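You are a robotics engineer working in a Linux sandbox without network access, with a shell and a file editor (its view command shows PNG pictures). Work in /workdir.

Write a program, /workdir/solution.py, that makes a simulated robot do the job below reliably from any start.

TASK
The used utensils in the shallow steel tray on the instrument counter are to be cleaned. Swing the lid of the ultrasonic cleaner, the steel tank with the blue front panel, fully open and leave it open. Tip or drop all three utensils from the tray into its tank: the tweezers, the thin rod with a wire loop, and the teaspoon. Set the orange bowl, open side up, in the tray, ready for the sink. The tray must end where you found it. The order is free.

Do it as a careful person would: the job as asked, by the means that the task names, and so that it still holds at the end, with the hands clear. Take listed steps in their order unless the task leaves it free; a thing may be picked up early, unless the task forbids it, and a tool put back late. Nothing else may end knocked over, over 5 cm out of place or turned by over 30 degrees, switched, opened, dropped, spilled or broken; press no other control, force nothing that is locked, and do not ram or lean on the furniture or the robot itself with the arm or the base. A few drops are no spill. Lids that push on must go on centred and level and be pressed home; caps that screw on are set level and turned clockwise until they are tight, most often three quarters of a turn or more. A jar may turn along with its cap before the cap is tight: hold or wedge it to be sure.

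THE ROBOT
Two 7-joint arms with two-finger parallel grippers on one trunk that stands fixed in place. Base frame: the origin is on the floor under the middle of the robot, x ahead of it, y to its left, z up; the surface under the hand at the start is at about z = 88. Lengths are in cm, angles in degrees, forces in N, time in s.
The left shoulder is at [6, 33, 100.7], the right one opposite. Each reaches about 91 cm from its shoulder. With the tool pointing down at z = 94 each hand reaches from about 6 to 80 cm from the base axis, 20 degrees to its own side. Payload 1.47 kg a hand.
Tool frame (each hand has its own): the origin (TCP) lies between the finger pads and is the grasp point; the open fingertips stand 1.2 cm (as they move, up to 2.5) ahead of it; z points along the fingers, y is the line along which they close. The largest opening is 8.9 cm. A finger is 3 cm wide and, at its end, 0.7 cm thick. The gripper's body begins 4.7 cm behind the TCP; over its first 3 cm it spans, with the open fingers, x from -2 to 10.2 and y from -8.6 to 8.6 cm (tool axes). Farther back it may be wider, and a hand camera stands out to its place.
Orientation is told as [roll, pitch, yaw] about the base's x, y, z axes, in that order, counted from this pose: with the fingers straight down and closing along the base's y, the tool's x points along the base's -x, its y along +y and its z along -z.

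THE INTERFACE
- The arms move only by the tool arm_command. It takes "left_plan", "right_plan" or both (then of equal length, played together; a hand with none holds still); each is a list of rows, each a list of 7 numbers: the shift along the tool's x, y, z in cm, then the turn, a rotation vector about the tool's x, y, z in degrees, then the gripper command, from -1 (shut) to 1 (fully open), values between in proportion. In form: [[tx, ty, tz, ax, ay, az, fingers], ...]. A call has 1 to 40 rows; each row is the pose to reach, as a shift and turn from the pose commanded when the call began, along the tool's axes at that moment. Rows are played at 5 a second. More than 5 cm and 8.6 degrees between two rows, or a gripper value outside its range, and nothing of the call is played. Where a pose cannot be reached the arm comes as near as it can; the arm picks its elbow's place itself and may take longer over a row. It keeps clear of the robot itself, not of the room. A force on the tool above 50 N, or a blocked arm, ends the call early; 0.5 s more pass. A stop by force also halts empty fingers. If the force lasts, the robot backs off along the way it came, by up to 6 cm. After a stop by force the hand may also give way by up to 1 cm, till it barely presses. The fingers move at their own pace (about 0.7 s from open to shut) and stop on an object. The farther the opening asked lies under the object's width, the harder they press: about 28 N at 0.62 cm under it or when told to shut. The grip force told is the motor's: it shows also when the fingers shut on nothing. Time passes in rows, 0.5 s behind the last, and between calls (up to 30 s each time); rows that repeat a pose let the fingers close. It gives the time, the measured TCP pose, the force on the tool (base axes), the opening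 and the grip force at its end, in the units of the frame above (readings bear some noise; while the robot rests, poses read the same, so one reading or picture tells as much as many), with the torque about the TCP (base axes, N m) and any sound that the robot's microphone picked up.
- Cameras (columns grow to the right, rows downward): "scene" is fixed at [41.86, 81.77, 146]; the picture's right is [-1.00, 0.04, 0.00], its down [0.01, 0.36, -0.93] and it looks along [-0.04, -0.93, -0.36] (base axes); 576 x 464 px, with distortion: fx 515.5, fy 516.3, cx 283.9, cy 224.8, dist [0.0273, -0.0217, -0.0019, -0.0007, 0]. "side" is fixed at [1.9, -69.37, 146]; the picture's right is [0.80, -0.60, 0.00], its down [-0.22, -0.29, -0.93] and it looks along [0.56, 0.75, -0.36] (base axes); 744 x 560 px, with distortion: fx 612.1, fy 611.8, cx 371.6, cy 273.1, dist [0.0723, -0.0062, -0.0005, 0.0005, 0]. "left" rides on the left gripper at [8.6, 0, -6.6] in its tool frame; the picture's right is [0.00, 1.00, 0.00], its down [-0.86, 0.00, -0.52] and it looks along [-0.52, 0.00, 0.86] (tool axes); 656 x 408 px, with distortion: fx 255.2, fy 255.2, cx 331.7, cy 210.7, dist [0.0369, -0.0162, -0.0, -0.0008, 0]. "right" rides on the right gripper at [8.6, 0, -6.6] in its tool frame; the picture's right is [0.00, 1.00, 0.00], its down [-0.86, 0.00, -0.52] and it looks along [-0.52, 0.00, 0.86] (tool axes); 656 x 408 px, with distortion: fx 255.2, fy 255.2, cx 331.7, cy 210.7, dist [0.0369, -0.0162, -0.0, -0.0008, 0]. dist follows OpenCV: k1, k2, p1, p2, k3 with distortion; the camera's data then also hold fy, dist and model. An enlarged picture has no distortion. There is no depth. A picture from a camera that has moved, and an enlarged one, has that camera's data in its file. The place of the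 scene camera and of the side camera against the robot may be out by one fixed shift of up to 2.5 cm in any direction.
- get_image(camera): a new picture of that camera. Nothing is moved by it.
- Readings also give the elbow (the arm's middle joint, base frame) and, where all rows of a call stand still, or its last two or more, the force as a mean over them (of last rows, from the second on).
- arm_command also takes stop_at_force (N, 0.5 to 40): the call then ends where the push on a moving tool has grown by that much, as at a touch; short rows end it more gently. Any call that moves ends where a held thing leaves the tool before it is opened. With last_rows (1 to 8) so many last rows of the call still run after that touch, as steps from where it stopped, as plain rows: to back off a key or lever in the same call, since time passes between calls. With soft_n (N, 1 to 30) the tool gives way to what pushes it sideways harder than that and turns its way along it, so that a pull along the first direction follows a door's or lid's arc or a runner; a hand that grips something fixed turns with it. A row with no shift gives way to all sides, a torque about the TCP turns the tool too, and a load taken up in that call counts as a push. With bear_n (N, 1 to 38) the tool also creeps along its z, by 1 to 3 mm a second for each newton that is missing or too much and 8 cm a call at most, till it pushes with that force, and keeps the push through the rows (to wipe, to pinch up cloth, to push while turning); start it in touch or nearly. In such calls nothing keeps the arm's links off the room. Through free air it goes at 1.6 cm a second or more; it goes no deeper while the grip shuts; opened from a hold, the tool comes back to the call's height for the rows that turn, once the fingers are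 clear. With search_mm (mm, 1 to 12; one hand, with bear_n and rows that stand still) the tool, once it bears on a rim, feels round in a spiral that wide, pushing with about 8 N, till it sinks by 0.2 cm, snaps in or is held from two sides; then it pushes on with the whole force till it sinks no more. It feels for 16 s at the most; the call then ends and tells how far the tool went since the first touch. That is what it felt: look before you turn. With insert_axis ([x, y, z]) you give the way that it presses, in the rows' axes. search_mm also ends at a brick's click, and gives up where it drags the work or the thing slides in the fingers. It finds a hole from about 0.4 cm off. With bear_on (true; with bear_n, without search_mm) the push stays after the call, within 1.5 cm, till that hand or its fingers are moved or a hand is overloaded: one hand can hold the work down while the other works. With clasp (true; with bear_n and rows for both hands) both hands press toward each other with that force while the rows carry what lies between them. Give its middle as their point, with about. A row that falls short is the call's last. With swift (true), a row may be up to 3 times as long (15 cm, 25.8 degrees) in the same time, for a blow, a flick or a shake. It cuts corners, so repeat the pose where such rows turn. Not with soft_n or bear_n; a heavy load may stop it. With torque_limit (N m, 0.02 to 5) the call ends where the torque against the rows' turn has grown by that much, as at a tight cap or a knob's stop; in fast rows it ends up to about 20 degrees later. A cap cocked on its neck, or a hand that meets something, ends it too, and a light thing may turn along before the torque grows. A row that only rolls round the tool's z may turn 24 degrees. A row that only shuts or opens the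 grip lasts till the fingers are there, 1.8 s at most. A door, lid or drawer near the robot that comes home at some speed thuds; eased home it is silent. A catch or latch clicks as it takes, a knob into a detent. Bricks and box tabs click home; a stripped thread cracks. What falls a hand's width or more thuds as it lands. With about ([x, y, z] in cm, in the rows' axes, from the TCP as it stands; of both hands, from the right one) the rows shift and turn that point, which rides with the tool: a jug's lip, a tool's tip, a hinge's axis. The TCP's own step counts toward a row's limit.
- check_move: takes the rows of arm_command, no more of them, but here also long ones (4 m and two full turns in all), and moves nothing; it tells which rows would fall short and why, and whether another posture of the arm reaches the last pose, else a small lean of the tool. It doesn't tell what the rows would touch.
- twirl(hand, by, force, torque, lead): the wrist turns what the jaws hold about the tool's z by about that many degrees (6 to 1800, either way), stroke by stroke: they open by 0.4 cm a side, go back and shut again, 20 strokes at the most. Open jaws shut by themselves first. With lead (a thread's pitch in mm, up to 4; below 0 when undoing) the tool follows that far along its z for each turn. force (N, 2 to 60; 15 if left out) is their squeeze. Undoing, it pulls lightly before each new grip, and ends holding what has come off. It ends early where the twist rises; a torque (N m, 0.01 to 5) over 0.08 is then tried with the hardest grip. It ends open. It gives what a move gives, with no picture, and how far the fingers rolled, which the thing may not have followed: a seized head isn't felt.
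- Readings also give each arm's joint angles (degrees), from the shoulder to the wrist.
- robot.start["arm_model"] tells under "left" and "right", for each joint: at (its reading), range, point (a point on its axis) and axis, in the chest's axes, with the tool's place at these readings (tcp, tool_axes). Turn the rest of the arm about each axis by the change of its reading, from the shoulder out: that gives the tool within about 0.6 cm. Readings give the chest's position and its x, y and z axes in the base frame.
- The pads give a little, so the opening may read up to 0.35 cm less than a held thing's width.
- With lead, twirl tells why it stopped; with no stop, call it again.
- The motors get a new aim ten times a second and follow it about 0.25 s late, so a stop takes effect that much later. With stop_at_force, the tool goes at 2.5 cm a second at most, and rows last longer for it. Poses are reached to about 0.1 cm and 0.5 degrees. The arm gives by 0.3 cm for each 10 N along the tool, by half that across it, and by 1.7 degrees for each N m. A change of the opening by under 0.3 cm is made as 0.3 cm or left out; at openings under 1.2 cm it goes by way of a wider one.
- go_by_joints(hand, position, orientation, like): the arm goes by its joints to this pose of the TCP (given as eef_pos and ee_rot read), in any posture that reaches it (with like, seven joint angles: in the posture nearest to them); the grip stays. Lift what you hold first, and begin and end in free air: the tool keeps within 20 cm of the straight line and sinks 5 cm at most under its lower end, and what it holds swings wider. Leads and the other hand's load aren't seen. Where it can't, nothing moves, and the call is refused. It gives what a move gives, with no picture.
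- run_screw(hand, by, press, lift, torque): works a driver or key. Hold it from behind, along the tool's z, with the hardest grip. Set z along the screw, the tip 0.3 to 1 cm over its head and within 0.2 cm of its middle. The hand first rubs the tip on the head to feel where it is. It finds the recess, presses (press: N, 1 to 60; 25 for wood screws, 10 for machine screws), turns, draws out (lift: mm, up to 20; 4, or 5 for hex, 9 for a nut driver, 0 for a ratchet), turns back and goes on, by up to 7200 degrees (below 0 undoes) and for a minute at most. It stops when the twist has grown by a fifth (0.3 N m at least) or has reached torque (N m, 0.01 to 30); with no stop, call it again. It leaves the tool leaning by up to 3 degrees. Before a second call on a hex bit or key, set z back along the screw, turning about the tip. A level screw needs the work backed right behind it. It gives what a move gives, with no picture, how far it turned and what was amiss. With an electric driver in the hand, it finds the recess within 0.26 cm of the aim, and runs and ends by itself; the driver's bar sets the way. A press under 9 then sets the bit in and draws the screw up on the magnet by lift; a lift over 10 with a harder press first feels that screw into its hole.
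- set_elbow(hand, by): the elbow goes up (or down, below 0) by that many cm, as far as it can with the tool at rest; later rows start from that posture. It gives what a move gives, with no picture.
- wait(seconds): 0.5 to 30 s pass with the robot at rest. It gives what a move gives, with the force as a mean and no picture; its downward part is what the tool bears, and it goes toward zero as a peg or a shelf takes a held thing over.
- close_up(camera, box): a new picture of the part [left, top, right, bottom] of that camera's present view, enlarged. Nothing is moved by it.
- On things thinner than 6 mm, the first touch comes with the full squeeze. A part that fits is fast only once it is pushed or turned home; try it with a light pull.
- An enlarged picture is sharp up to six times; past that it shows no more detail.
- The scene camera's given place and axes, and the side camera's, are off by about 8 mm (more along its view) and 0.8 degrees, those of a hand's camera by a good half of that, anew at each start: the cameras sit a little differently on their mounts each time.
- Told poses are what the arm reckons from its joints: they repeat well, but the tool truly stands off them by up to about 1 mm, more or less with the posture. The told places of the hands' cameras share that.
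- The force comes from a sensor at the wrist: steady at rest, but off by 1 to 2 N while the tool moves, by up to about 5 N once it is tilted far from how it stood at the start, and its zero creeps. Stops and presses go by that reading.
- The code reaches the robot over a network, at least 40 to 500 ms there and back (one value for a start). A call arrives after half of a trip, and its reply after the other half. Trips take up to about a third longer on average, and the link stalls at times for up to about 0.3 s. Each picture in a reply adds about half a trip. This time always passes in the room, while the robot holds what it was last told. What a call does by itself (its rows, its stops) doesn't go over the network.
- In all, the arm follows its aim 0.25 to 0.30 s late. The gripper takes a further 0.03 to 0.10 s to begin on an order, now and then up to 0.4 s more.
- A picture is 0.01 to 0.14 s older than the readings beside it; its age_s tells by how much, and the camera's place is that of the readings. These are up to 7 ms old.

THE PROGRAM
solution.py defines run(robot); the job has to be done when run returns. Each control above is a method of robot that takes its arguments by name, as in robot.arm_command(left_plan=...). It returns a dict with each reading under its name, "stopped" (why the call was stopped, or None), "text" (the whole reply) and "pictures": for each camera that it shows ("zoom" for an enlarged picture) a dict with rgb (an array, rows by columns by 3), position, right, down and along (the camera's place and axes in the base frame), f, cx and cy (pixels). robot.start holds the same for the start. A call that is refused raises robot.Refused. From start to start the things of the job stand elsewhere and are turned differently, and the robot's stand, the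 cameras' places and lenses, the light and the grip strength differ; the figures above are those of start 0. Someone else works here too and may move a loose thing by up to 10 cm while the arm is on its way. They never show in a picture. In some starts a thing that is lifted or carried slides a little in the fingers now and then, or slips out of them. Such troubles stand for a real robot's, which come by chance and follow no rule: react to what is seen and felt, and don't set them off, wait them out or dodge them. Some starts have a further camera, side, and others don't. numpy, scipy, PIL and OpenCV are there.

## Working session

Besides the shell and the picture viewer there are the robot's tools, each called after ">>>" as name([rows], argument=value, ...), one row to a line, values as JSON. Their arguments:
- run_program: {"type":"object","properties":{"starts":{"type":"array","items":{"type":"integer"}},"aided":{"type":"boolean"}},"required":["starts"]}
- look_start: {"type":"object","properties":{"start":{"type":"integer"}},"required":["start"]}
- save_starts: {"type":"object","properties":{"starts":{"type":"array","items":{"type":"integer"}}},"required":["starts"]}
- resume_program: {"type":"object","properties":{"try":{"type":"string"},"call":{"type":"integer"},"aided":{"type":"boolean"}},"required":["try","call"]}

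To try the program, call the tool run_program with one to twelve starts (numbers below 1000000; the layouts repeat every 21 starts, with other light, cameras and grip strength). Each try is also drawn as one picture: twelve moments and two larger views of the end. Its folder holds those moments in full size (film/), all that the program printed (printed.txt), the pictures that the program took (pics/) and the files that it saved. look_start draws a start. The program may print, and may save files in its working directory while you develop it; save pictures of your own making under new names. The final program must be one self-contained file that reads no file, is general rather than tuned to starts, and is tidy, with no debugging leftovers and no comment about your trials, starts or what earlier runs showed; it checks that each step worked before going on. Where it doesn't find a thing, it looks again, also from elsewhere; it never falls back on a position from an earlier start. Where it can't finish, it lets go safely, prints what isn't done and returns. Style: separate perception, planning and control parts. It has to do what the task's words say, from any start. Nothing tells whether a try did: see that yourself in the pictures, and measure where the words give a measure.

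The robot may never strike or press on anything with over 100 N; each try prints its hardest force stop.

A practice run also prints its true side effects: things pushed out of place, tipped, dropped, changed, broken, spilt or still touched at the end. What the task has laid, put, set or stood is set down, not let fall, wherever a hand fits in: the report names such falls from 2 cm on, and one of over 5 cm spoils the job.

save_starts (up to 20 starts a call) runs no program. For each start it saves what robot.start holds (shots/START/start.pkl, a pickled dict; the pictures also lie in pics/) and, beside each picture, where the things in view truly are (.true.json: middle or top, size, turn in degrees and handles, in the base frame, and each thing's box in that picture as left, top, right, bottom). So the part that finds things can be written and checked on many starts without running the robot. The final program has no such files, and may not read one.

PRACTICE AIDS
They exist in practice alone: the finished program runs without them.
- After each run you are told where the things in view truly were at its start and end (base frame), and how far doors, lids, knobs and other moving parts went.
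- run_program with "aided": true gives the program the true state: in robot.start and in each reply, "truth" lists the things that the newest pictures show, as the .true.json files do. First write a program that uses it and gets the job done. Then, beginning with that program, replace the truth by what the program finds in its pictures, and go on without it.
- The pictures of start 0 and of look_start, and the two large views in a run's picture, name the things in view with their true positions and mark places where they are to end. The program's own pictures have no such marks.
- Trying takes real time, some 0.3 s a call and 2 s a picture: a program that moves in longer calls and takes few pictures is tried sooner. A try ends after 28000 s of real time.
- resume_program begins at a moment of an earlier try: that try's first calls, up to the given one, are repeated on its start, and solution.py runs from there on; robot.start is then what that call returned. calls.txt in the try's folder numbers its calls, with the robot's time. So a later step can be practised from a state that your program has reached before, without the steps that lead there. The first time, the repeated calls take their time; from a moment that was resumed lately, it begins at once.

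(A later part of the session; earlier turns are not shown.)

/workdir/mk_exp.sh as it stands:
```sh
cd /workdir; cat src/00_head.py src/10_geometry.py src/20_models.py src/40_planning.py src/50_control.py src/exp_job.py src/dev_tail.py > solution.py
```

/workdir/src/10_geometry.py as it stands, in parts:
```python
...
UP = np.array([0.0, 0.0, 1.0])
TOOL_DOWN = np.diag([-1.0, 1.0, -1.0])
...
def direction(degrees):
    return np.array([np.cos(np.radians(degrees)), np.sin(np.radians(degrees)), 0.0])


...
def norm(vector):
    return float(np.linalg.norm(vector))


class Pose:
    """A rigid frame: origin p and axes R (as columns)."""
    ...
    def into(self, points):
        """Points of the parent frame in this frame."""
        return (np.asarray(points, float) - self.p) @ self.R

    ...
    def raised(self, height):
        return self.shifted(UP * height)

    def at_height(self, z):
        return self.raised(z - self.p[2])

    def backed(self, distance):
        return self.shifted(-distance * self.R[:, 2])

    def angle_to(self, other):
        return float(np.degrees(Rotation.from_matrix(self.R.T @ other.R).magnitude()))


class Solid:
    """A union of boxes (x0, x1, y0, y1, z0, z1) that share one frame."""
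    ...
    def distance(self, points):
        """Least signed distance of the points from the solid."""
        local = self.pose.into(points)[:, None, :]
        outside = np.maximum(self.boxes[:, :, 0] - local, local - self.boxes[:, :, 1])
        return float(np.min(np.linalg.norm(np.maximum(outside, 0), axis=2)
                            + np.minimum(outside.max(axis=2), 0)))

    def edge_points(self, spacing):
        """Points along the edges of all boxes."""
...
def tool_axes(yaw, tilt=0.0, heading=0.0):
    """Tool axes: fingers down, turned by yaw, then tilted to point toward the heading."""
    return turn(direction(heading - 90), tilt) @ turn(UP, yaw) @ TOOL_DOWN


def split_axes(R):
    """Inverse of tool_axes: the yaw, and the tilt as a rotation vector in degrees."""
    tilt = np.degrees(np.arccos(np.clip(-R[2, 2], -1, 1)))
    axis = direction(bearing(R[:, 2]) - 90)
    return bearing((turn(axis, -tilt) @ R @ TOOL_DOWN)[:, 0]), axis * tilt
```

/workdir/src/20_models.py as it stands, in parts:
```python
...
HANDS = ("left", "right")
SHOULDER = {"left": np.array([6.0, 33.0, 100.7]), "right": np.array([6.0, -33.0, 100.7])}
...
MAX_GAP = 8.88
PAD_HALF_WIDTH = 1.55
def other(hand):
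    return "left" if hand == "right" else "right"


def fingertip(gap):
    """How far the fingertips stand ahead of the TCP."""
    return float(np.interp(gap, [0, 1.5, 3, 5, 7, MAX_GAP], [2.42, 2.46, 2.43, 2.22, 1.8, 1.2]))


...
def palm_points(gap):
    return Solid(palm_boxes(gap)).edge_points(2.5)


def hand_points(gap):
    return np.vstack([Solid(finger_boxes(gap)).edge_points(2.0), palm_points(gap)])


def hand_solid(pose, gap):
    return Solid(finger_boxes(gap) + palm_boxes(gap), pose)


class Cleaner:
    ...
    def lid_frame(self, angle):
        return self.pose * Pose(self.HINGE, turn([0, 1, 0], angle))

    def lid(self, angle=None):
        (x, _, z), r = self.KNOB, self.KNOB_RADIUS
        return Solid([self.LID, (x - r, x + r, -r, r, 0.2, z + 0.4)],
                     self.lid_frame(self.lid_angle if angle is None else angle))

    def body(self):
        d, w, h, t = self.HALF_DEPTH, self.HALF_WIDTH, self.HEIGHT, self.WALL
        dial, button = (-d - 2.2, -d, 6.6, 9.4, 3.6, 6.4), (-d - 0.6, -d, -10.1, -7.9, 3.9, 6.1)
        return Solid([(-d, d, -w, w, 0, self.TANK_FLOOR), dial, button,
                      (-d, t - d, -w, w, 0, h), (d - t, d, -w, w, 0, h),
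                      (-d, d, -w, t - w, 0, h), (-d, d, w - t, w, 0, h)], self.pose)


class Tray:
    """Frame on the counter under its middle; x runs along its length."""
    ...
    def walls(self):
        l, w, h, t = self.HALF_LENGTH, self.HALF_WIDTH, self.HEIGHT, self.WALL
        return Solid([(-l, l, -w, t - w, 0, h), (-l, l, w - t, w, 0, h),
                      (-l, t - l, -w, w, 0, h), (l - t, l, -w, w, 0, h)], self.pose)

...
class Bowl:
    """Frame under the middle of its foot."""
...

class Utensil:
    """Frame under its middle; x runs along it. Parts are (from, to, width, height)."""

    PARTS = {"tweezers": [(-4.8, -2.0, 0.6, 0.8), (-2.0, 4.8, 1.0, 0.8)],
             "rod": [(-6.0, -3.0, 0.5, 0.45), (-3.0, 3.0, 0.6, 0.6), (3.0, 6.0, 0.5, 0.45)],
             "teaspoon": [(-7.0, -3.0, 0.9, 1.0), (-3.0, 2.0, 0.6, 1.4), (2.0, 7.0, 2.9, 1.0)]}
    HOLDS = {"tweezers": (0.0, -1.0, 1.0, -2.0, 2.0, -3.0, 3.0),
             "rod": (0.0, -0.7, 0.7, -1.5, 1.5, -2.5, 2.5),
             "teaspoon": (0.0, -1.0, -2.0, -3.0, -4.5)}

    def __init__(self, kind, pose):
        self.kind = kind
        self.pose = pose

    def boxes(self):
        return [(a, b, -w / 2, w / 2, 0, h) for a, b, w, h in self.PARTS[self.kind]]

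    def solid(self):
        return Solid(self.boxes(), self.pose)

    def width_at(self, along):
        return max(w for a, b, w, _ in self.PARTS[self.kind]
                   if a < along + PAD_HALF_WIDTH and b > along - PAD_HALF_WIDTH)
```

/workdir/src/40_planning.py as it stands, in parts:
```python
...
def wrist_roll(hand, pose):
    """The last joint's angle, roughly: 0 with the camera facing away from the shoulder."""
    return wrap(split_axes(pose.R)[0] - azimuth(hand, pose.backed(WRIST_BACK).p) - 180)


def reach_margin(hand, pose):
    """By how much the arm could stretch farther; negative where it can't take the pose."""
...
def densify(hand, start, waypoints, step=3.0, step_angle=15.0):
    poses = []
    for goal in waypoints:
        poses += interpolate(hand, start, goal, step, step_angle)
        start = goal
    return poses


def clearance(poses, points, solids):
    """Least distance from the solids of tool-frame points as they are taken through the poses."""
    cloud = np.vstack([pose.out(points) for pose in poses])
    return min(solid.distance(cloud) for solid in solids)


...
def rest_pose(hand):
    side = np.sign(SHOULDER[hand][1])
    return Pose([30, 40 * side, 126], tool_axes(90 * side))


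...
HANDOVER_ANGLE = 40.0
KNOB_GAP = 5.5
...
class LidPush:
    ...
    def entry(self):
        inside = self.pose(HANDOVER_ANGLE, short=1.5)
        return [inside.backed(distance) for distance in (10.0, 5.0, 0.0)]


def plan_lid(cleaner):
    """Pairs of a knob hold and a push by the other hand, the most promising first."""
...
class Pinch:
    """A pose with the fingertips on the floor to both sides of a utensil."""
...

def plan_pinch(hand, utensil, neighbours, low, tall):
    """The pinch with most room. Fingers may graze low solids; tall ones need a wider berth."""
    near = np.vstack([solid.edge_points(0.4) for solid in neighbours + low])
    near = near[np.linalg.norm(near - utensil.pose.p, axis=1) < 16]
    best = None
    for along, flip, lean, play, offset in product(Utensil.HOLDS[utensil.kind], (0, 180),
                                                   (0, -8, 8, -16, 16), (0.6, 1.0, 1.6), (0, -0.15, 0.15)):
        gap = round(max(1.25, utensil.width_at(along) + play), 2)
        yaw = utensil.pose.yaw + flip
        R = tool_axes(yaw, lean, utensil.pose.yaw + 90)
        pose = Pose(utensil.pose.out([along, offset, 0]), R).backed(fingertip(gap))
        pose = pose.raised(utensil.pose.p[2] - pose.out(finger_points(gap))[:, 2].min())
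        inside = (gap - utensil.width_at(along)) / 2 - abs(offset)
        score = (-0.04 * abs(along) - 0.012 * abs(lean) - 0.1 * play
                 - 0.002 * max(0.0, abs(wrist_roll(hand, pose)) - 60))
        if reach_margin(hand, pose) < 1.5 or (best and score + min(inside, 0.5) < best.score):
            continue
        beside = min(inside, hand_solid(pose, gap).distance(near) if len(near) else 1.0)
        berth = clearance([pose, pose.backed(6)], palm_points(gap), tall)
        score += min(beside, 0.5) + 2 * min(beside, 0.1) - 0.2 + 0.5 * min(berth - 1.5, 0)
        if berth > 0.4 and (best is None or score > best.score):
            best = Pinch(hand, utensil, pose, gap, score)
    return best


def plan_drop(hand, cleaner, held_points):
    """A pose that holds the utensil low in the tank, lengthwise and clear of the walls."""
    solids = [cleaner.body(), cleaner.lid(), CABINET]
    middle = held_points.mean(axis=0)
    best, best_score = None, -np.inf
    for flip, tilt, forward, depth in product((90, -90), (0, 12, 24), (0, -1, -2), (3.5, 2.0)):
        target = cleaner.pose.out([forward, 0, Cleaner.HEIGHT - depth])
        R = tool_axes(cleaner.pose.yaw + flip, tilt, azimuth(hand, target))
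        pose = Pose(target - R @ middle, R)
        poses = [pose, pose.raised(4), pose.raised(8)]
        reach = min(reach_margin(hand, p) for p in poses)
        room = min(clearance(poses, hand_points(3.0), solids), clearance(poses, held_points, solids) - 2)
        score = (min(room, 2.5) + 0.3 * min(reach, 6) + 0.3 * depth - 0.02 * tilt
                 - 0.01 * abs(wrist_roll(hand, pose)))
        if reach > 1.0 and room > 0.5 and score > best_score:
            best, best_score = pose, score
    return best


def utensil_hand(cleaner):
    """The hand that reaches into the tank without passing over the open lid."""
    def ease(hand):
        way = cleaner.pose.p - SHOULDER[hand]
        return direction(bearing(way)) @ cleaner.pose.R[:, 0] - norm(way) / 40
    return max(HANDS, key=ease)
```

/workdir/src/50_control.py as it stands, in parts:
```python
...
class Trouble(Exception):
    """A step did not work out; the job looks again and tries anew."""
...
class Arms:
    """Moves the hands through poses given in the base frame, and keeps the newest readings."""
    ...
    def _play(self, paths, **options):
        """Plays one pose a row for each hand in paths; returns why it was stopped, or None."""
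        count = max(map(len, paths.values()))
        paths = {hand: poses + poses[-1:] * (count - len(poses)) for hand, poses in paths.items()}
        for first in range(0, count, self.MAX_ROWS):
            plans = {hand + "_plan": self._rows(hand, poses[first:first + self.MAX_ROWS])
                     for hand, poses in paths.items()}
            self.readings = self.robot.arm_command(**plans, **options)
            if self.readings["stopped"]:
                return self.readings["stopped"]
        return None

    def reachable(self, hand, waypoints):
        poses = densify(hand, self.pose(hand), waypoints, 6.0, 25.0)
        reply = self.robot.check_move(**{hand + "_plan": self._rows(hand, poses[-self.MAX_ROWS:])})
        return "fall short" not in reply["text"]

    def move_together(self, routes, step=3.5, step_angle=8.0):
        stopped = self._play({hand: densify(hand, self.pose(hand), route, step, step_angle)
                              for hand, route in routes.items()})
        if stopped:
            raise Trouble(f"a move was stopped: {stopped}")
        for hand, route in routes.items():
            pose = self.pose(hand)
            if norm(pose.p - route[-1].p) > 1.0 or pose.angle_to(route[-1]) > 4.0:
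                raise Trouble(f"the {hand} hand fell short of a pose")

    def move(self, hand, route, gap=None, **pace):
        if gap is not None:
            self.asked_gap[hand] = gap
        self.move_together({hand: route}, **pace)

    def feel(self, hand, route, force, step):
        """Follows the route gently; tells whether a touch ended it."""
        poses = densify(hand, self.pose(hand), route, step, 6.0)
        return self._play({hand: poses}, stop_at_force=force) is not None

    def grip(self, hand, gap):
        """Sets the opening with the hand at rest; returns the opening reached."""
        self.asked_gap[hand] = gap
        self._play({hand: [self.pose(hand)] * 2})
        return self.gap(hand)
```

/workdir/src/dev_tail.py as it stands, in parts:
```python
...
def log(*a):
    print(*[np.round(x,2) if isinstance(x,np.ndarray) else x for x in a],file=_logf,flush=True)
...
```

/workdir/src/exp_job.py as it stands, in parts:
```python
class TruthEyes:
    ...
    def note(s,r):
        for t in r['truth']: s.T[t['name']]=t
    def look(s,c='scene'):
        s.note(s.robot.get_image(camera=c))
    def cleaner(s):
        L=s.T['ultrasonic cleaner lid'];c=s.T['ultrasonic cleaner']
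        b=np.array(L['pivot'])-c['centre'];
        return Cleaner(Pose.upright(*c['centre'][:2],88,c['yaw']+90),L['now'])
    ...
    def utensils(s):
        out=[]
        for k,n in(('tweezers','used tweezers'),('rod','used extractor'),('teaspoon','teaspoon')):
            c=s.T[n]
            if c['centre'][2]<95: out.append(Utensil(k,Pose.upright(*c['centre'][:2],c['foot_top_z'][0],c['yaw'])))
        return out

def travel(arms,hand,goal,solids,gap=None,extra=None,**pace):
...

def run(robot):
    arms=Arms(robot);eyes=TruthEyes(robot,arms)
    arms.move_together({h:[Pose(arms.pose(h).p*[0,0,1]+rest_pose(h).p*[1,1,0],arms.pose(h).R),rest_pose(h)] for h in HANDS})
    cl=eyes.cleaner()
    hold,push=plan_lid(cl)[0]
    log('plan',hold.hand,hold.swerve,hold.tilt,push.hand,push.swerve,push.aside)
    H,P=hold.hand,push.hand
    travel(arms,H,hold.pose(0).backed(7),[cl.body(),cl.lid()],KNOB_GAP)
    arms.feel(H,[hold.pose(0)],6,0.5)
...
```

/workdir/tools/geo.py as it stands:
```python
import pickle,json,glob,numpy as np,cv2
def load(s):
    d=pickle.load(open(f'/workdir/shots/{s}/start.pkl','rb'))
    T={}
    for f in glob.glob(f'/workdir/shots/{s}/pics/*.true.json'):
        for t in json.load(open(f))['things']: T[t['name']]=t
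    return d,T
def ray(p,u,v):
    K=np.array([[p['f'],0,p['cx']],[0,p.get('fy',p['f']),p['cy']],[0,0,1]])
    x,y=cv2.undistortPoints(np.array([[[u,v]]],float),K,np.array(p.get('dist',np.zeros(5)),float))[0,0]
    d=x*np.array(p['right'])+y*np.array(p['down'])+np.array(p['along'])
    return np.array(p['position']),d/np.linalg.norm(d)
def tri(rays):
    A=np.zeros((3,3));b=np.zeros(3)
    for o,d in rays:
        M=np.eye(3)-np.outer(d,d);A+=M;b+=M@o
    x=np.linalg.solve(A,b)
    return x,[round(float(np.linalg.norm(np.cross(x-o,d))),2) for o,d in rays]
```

View /workdir/v/b.png

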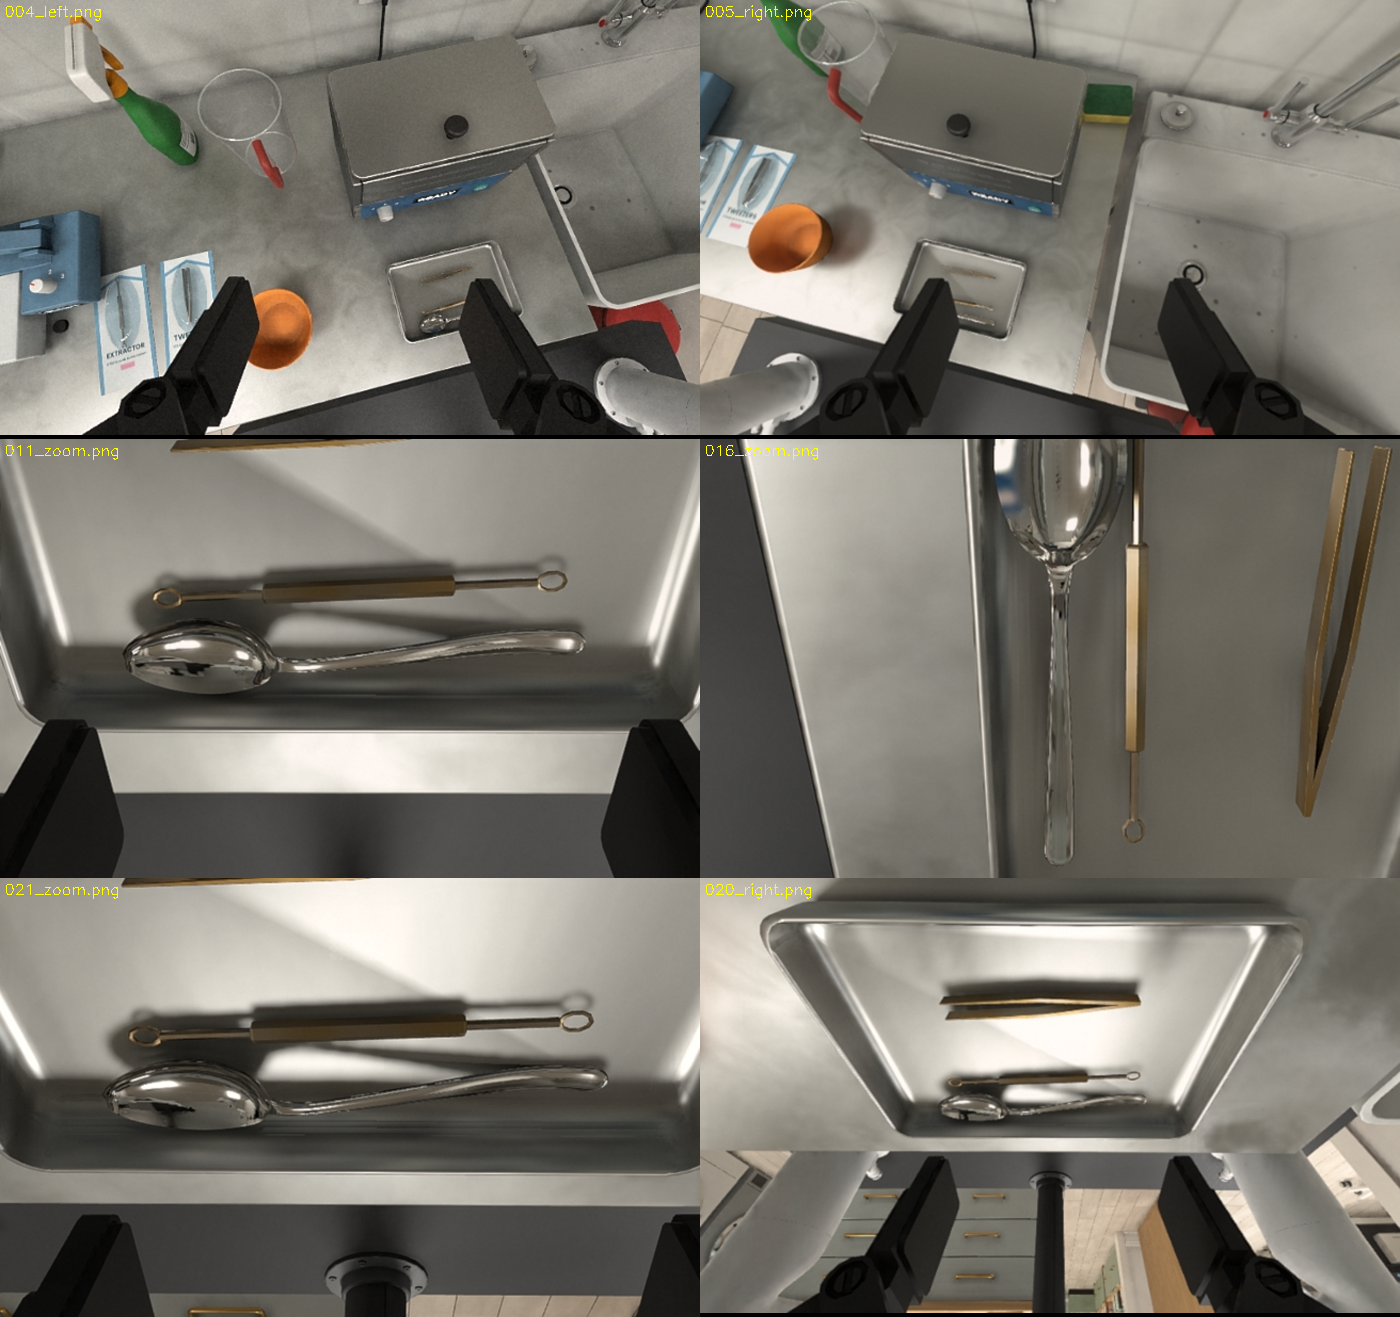

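```bash
cd /workdir && python - <<'E'
import json,cv2,numpy as np,sys
sys.path.insert(0,'tools')
from geo import ray
p=json.load(open('runs/009_start12/pics/021_zoom.json'));print({k:v for k,v in p.items()})
im=cv2.imread('runs/009_start12/pics/021_zoom.png');s=im.shape[1]/700;print(im.shape)
p=p.get('camera_data',p)
def hit(u,v,x):
    o,d=ray(p,u*s,(v-878)*s);return (o+d*(x-o[0])/d[0]).round(2)
print('rod',hit(358,1027,31.5),hit(252,1031,31.35),hit(465,1024,31.65))
for q in [(605,1079),(560,1078),(520,1083),(450,1092),(380,1103),(310,1110),(275,1108),(105,1097)]: print(hit(*q,29.5))
E
```

```text
{'position': [42.57, -0.91, 101.12], 'right': [0.0036, -1.0, -0.005], 'down': [-0.6895, -0.0061, 0.7244], 'along': [-0.7244, 0.0008, -0.6895], 'f': 620.3, 'cx': 360.1, 'cy': 195.3, 'age_s': 0.017}
(412, 656, 3)
rod [31.5  -0.22 88.52] [31.35  2.47 88.53] [31.65 -2.91 88.55]
[29.5  -6.99 88.35]
[29.5  -5.75 88.32]
[29.5  -4.62 88.52]
[29.5  -2.68 88.87]
[29.5  -0.79 89.29]
[29.5   1.06 89.55]
[29.5   1.99 89.49]
[29.5   6.58 89.13]
```

```bash
cd /workdir && python - <<'E'
import re
s=open('src/20_models.py').read()
i=s.index('class Utensil:')
s=s[:i]+'''class Utensil:
    """Frame under its middle; x runs along it. Parts are (from, to, width, bottom, top)."""

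    PARTS = {"tweezers": [(-4.8, -2.0, 0.6, 0.0, 0.8), (-2.0, 4.8, 1.0, 0.0, 0.8)],
             "rod": [(-6.0, -3.0, 0.5, 0.2, 0.4), (-3.0, 3.0, 0.6, 0.0, 0.6), (3.0, 6.0, 0.5, 0.2, 0.4)],
             "teaspoon": [(-7.0, -4.5, 0.8, 0.0, 0.4), (-4.5, -3.0, 0.75, 0.2, 0.65),
                          (-3.0, -1.5, 0.65, 0.45, 1.0), (-1.5, 0.0, 0.6, 0.75, 1.3),
                          (0.0, 2.0, 0.5, 1.05, 1.4), (2.0, 7.0, 2.9, 0.0, 1.4)]}
    HOLDS = {"tweezers": (0.0, -1.0, 1.0, -2.0, 2.0, -3.0, 3.0),
             "rod": (0.0, -1.0, 1.0, -1.8, 1.8, -2.5, 2.5),
             "teaspoon": (0.1, -0.5, -1.3, -2.8)}

    def __init__(self, kind, pose):
        self.kind = kind
        self.pose = pose

    def solid(self):
        return Solid([(a, b, -w / 2, w / 2, bottom, top) for a, b, w, bottom, top in self.PARTS[self.kind]],
                     self.pose)

    def contact(self, along):
        """Width and height of the place that the pads meet when they shut there."""
        return max((w, (bottom + top) / 2) for a, b, w, bottom, top in self.PARTS[self.kind]
                   if a < along + PAD_HALF_WIDTH and b > along - PAD_HALF_WIDTH)
'''
open('src/20_models.py','w').write(s)

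s=open('src/40_planning.py').read()
i=s.index('def plan_pinch');j=s.index('def plan_drop')
s=s[:i]+'''def plan_pinch(hand, utensil, low, tall):
    """The pinch with most room. Fingers may graze low solids; tall ones need a wider berth."""
    near = np.vstack([np.zeros((0, 3))] + [solid.edge_points(0.4) for solid in low])
    near = near[np.linalg.norm(near - utensil.pose.p, axis=1) < 16]
    best = None
    for along, flip, lean, play, offset in product(Utensil.HOLDS[utensil.kind], (0, 180),
                                                   (0, -6, 6, -12, 12, -20, 20), (1.6, 1.0, 0.65),
                                                   (0, -0.15, 0.15)):
        width, height = utensil.contact(along)
        gap = round(max(1.25, width + play), 2)
        R = tool_axes(utensil.pose.yaw + flip, lean, utensil.pose.yaw + 90)
        slant = np.sin(np.radians(lean))
        tips = (gap / 2 + 0.72) * abs(slant)
        aside = offset + (height - tips) * slant
        pose = Pose(utensil.pose.out([along, aside, tips]), R).backed(fingertip(gap))
        bite = height - tips - width / 2 * abs(slant)
        inside = (gap - width) / 2 - abs(offset)
        score = (-0.04 * abs(along) - 0.006 * abs(lean) - 0.1 * play + 3 * min(bite - 0.3, 0)
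                 - 0.002 * max(0.0, abs(wrist_roll(hand, pose)) - 60))
        if bite < 0.1 or reach_margin(hand, pose) < 1.5 or (best and score + min(inside, 0.5) < best.score):
            continue
        beside = min(inside, hand_solid(pose, gap).distance(near) if len(near) else 1.0)
        berth = clearance([pose, pose.backed(6)], palm_points(gap), tall)
        score += min(beside, 0.5) + 2 * min(beside, 0.1) - 0.2 + 0.5 * min(berth - 1.5, 0)
        if berth > 0.4 and (best is None or score > best.score):
            best = Pinch(hand, utensil, pose, gap, score)
    return best


'''+s[j:]
s+='''

# ---- The bowl ------------------------------------------------------------------------

RIM_GAP = 3.6
RIM_BITE = 2.0               # how far the fingertips reach down past the rim
RIM_SLOPE = 12.0


def rim_hold(centre, side, flip):
    """The hand astride the wall of a bowl that stands at centre, on the given side of it."""
    R = tool_axes(side + flip, RIM_SLOPE, side + 180)
    rim = centre + (Bowl.RADIUS - 0.15) * direction(side) + Bowl.HEIGHT * UP
    return Pose(rim, R).backed(fingertip(0) - RIM_BITE)


def plan_bowl(bowl, tray, tall):
    """Hand, side and flip for the hold with most room, both where the bowl stands and in the tray."""
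    best, best_score = None, -np.inf
    for hand, side, flip in product(HANDS, range(0, 360, 15), (90, -90)):
        poses = [rim_hold(place, side, flip) for place in (bowl.pose.p, tray.pose.p)]
        reach = min(reach_margin(hand, pose.raised(up)) for pose in poses for up in (0, 10))
        if reach < 1.5:
            continue
        room = clearance(densify(hand, poses[0], poses[1:]) + poses[:1], hand_points(RIM_GAP), tall)
        score = (min(room, 6) - 0.02 * max(abs(wrist_roll(hand, pose)) for pose in poses)
                 - 0.05 * abs(bowl.pose.p[1] - SHOULDER[hand][1]))
        if room > 0.8 and score > best_score:
            best, best_score = (hand, side, flip), score
    return best


# ---- Places to look from -------------------------------------------------------------

def survey_pose(hand):
    side = np.sign(SHOULDER[hand][1])
    return Pose([36, 16 * side, 126], tool_axes(180 - 14 * side, 45, -14 * side))


SURVEY_JOINTS = [42, -50, 0, 127, -22, 63, 30]


def view_pose(hand, target, height, yaw):
    """Fingers down, with the target in the free part of the hand camera's picture."""
    return Pose(target + height * UP + (0.3 * height - 6.5) * -direction(yaw), tool_axes(yaw))
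'''
open('src/40_planning.py','w').write(s)

s=open('src/50_control.py').read()
s=s.replace('''            if self.readings["stopped"]:
                return self.readings["stopped"]
        return None
''','''            if self.readings["stopped"]:
                return self.readings["stopped"]
            for hand, poses in paths.items():
                self._check_arrival(hand, poses[:first + self.MAX_ROWS][-1])
        return None

    def _check_arrival(self, hand, goal):
        pose = self.pose(hand)
        if norm(pose.p - goal.p) > 1.0 or pose.angle_to(goal) > 4.0:
            raise Trouble(f"the {hand} hand fell short of a pose")

    def swing(self, hand, goal, joints):
        """Goes by the joints, so as to end in a known posture."""
        angles = Rotation.from_matrix(goal.R @ TOOL_DOWN).as_euler("xyz", degrees=True)
        self.readings = self.robot.go_by_joints(hand=hand, position=goal.p.tolist(),
                                                orientation=angles.tolist(), like=joints)
        self._check_arrival(hand, goal)
''')
s=s.replace('''        for hand, route in routes.items():
            pose = self.pose(hand)
            if norm(pose.p - route[-1].p) > 1.0 or pose.angle_to(route[-1]) > 4.0:
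                raise Trouble(f"the {hand} hand fell short of a pose")
''','')
open('src/50_control.py','w').write(s)

s=open('src/exp_job.py').read()
i=s.index('def run(robot)')
s=s[:i]+'''import pickle
def run(robot):
    arms=Arms(robot);eyes=TruthEyes(robot,arms);shots=[]
    def snap(h,tag):
        r=robot.get_image(camera=h);eyes.note(r);eyes.look()
        shots.append(dict(tag=tag,hand=h,pic=r['pictures'][h],p=arms.pose(h).p,R=arms.pose(h).R,gap=arms.gap(h),truth=dict(eyes.T)))
        pickle.dump(shots,open('shots.pkl','wb'))
    for h in HANDS: shots.append(dict(tag='start',hand=h,pic=robot.start['pictures'][h],p=arms.pose(h).p,R=arms.pose(h).R,gap=arms.gap(h),truth=dict(eyes.T)))
    for h in HANDS: arms.swing(h,survey_pose(h),SURVEY_JOINTS)
    for h in HANDS: snap(h,'survey')
    arms.move_together({h:[rest_pose(h)] for h in HANDS})
    cl=eyes.cleaner()
    hold,push=plan_lid(cl)[0]
    log('plan',hold.hand,hold.swerve,hold.tilt,push.hand,push.swerve,push.aside)
    H,P=hold.hand,push.hand
    travel(arms,H,hold.pose(0).backed(7),[cl.body(),cl.lid()],KNOB_GAP)
    snap(H,'knob')
    arms.feel(H,[hold.pose(0)],6,0.5)
    log('knob gap',arms.grip(H,0))
    arms.move(H,[hold.pose(a) for a in np.arange(4,HANDOVER_ANGLE+1,4)])
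    e=push.entry()
    travel(arms,P,e[0],[cl.body(),cl.lid(HANDOVER_ANGLE)],0)
    snap(P,'entry')
    log('entry',arms.feel(P,e[1:]+[push.pose(HANDOVER_ANGLE,0.2)],4,0.5))
    arms.grip(H,KNOB_GAP)
    arms.move(H,[arms.pose(H).backed(5)])
    travel(arms,H,rest_pose(H),[cl.body(),cl.lid(HANDOVER_ANGLE)])
    log('push',arms.feel(P,[push.pose(a) for a in np.arange(45,96,5)],6,0.5))
    log('push end',arms.feel(P,[push.pose(a) for a in (98,101,104)],2.5,0.1), cl.lid_frame(100).into(arms.pose(P).p)-cl.lid_frame(100).into(push.pose(100).p))
    arms.move(P,[arms.pose(P).backed(8)])
    snap(P,'pushed');cl=eyes.cleaner();log('lid',cl.lid_angle)
    tall=[cl.body(),cl.lid()]
    U=utensil_hand(cl)
    if U!=P: travel(arms,P,rest_pose(P),tall)
    travel(arms,U,survey_pose(U),tall,MAX_GAP);snap(U,'open')
    side=np.sign(SHOULDER[U][1])
    for n in range(7):
        tray=eyes.tray()
        travel(arms,U,view_pose(U,tray.pose.p,17,90*side),tall,MAX_GAP)
        snap(U,'tray')
        us=eyes.utensils();tray=eyes.tray()
        if not us: break
        low=[tray.walls(),eyes.bowl().solid()]
        ps=[plan_pinch(U,u,[v.solid() for v in us if v is not u]+low,tall) for u in us]
        log('pinches',[(p.utensil.kind,round(p.score,2)) for p in ps if p])
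        p=max((p for p in ps if p),key=lambda p:p.score)
        log('pinch',p.utensil.kind,p.gap,p.utensil.pose.into(p.pose.out([0,0,2.45])),split_axes(p.pose.R))
        travel(arms,U,p.pose.backed(7),tall,5)
        snap(U,'prepinch')
        if min(norm(u.pose.p-p.utensil.pose.p) for u in eyes.utensils())>0.3: print('moved',p.utensil.kind);continue
        arms.move(U,[p.pose.backed(3.5)],p.gap,step=1)
        t=arms.feel(U,[p.pose.backed(0.4)],4,0.5) or arms.feel(U,[p.pose.raised(-0.5)],3,0.1)
        log('touch',t,arms.pose(U).p-p.pose.p)
        arms.move(U,[arms.pose(U).raised(0.07)])
        g=arms.grip(U,0);log('gap',g)
        held=arms.pose(U).into(p.utensil.solid().edge_points(2))
        try:
            arms.move(U,[arms.pose(U).backed(4)],step=1)
            if arms.gap(U)<0.2: raise Trouble('missed')
            drop=plan_drop(U,cl,held)
            travel(arms,U,drop.raised(8),tall,extra=held,step=2.5)
            log('down',arms.feel(U,[drop],4,0.5),arms.gap(U))
            snap(U,'held')
            arms.grip(U,3)
            arms.move(U,[drop.raised(8)],6)
            snap(U,'tank')
        except Trouble as e:
            log('TROUBLE',e)
            snap(U,'lost')
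            print('trouble',e,p.utensil.kind,arms.pose(U).p)
    for n in range(3):
      try:
        bowl=eyes.bowl();tray=eyes.tray()
        B,sd,flip=plan_bowl(bowl,tray,tall);log('bowl plan',B,sd,flip)
        travel(arms,other(B),rest_pose(other(B)),tall)
        g=rim_hold(bowl.pose.p,sd,flip)
        travel(arms,B,g.raised(9),tall+[bowl.solid()],MAX_GAP)
        snap(B,'bowl')
        if norm(eyes.bowl().pose.p-bowl.pose.p)>0.3: print('moved bowl');continue
        arms.move(B,[g.backed(4)],RIM_GAP,step=1)
        log('bowl touch',arms.feel(B,[g],4,0.5))
        log('bowl gap',arms.grip(B,0));snap(B,'bowlgrip')
        arms.move(B,[g.raised(3.3)],step=0.7);snap(B,'bowlup')
        d=rim_hold(tray.pose.p+UP*Tray.FLOOR,sd,flip)
        arms.move(B,[d.at_height(g.p[2]+3.3)],step=2);snap(B,'bowlover')
        log('bowl down',arms.feel(B,[d.raised(-1)],3,0.2),arms.pose(B).p-d.p)
        arms.grip(B,RIM_GAP)
        arms.move(B,[arms.pose(B).backed(5)],step=1)
        travel(arms,B,view_pose(B,tray.pose.p,19,90*np.sign(SHOULDER[B][1])),tall,MAX_GAP);snap(B,'end')
        break
      except Trouble as e:
        print('bowl trouble',e);snap(B,'lost');arms.grip(B,RIM_GAP);arms.move(B,[arms.pose(B).raised(8)])
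'''
open('src/exp_job.py','w').write(s)
E
sh mk_exp.sh; cat > tools/planlid.py <<'E'
import sys,time,os;sys.path.insert(0,'/workdir/tools');sys.path.insert(0,'/workdir')
os.chdir('/tmp')
from geo import load
from solution import *
for s in range(21):
    d,T=load(s);d['truth']=list(T.values())
    class R: start=d
    e=TruthEyes(R,None);cl=e.cleaner()
    cl.lid_angle=100;U=utensil_hand(cl)
    us=e.utensils();tray=e.tray();low=[tray.walls(),e.bowl().solid()];tall=[cl.body(),cl.lid()]
    out=[];t=time.time()
    while us:
        ps=[plan_pinch(U,u,[v.solid() for v in us if v is not u]+low,tall) for u in us]
        p=max((p for p in ps if p),key=lambda p:p.score);us.remove(p.utensil)
        out.append((p.utensil.kind[:3],round(float(p.score),2),p.gap,p.utensil.pose.into(p.pose.out([0,0,2.45]))[:2].round(1).tolist(),round(norm(split_axes(p.pose.R)[1]))))
    print(s,U,out,plan_bowl(e.bowl(),tray,tall),round(time.time()-t,1))
E
python tools/planlid.py
```

```text
0 right [('twe', 0.4, 2.0, [0.0, 0.0], 0), ('tea', -0.11, 1.25, [0.1, 0.0], 20), ('rod', 0.4, 1.6, [0.0, 0.0], 0)] ('left', 210, -90) 4.2
1 right [('twe', 0.4, 2.0, [0.0, 0.0], 0), ('tea', -0.11, 1.25, [0.1, 0.0], 20), ('rod', 0.4, 1.6, [0.0, 0.0], 0)] ('left', 210, -90) 4.0
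2 right [('twe', 0.4, 2.0, [0.0, 0.0], 0), ('tea', -0.11, 1.25, [0.1, 0.0], 20), ('rod', 0.4, 1.6, [0.0, 0.0], 0)] ('left', 210, -90) 3.9
3 left [('twe', 0.4, 2.0, [0.0, 0.0], 0), ('tea', -0.11, 1.25, [0.1, 0.0], 20), ('rod', 0.4, 1.6, [0.0, 0.0], 0)] ('left', 195, -90) 3.5
4 right [('twe', 0.4, 2.0, [0.0, 0.0], 0), ('tea', -0.11, 1.25, [0.1, 0.0], 20), ('rod', 0.4, 1.6, [0.0, 0.0], 0)] ('left', 225, -90) 2.8
5 left [('twe', 0.4, 2.0, [0.0, 0.0], 0), ('tea', -0.11, 1.25, [0.1, 0.0], 20), ('rod', 0.4, 1.6, [0.0, 0.0], 0)] ('left', 210, -90) 2.8
6 right [('twe', 0.32, 2.0, [2.0, -0.0], 0), ('tea', -0.11, 1.25, [0.1, 0.0], 20), ('rod', 0.4, 1.6, [0.0, 0.0], 0)] ('left', 210, -90) 3.0
7 right [('twe', 0.01, 2.0, [0.0, 0.0], 0), ('tea', -0.11, 1.25, [0.1, 0.0], 20), ('rod', 0.4, 1.6, [0.0, 0.0], 0)] ('left', 210, -90) 3.3
8 left [('twe', 0.4, 2.0, [0.0, 0.0], 0), ('tea', -0.21, 1.3, [-0.5, -0.1], 12), ('rod', 0.4, 1.6, [0.0, 0.0], 0)] ('left', 225, -90) 3.2
9 right [('twe', 0.4, 2.0, [0.0, 0.0], 0), ('tea', -0.11, 1.25, [0.1, 0.0], 20), ('rod', 0.4, 1.6, [0.0, 0.0], 0)] ('left', 225, -90) 3.0
10 right [('twe', 0.4, 2.0, [0.0, 0.0], 0), ('tea', -0.11, 1.25, [0.1, 0.0], 20), ('rod', 0.4, 1.6, [0.0, 0.0], 0)] ('left', 225, -90) 2.9
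11 right [('twe', 0.4, 2.0, [0.0, 0.0], 0), ('tea', -0.11, 1.25, [0.1, 0.0], 20), ('rod', 0.4, 1.6, [0.0, 0.0], 0)] ('left', 210, -90) 3.4
12 left [('twe', 0.4, 2.0, [0.0, 0.0], 0), ('tea', -0.11, 1.25, [0.1, 0.0], 20), ('rod', 0.4, 1.6, [0.0, 0.0], 0)] ('left', 225, -90) 2.8
13 right [('twe', 0.4, 2.0, [0.0, 0.0], 0), ('tea', -0.11, 1.25, [0.1, 0.0], 20), ('rod', 0.4, 1.6, [0.0, 0.0], 0)] ('left', 210, -90) 3.1
14 left [('twe', 0.38, 2.0, [0.0, 0.0], 0), ('tea', -0.11, 1.25, [0.1, 0.0], 20), ('rod', 0.4, 1.6, [0.0, 0.0], 0)] ('left', 210, -90) 2.7
15 right [('twe', 0.4, 2.0, [0.0, 0.0], 0), ('tea', -0.11, 1.25, [0.1, 0.0], 20), ('rod', 0.4, 1.6, [0.0, 0.0], 0)] ('left', 210, -90) 2.9
16 right [('twe', 0.4, 2.0, [0.0, 0.0], 0), ('tea', -0.11, 1.25, [0.1, 0.0], 20), ('rod', 0.4, 1.6, [0.0, 0.0], 0)] ('left', 180, -90) 2.9
17 right [('twe', 0.4, 2.0, [0.0, 0.0], 0), ('tea', -0.11, 1.25, [0.1, 0.0], 20), ('rod', 0.4, 1.6, [0.0, 0.0], 0)] ('left', 210, -90) 2.8
18 right [('twe', 0.4, 2.0, [0.0, 0.0], 0), ('tea', -0.11, 1.25, [0.1, 0.0], 20), ('rod', 0.4, 1.6, [0.0, 0.0], 0)] ('left', 210, -90) 2.8
19 right [('twe', 0.4, 2.0, [0.0, 0.0], 0), ('tea', -0.11, 1.25, [0.1, 0.0], 20), ('rod', 0.4, 1.6, [0.0, 0.0], 0)] ('left', 210, -90) 2.9
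20 right [('twe', 0.4, 2.0, [0.0, 0.0], 0), ('tea', -0.11, 1.25, [0.1, 0.0], 20), ('rod', 0.4, 1.6, [0.0, 0.0], 0)] ('left', 225, -90) 2.9
```

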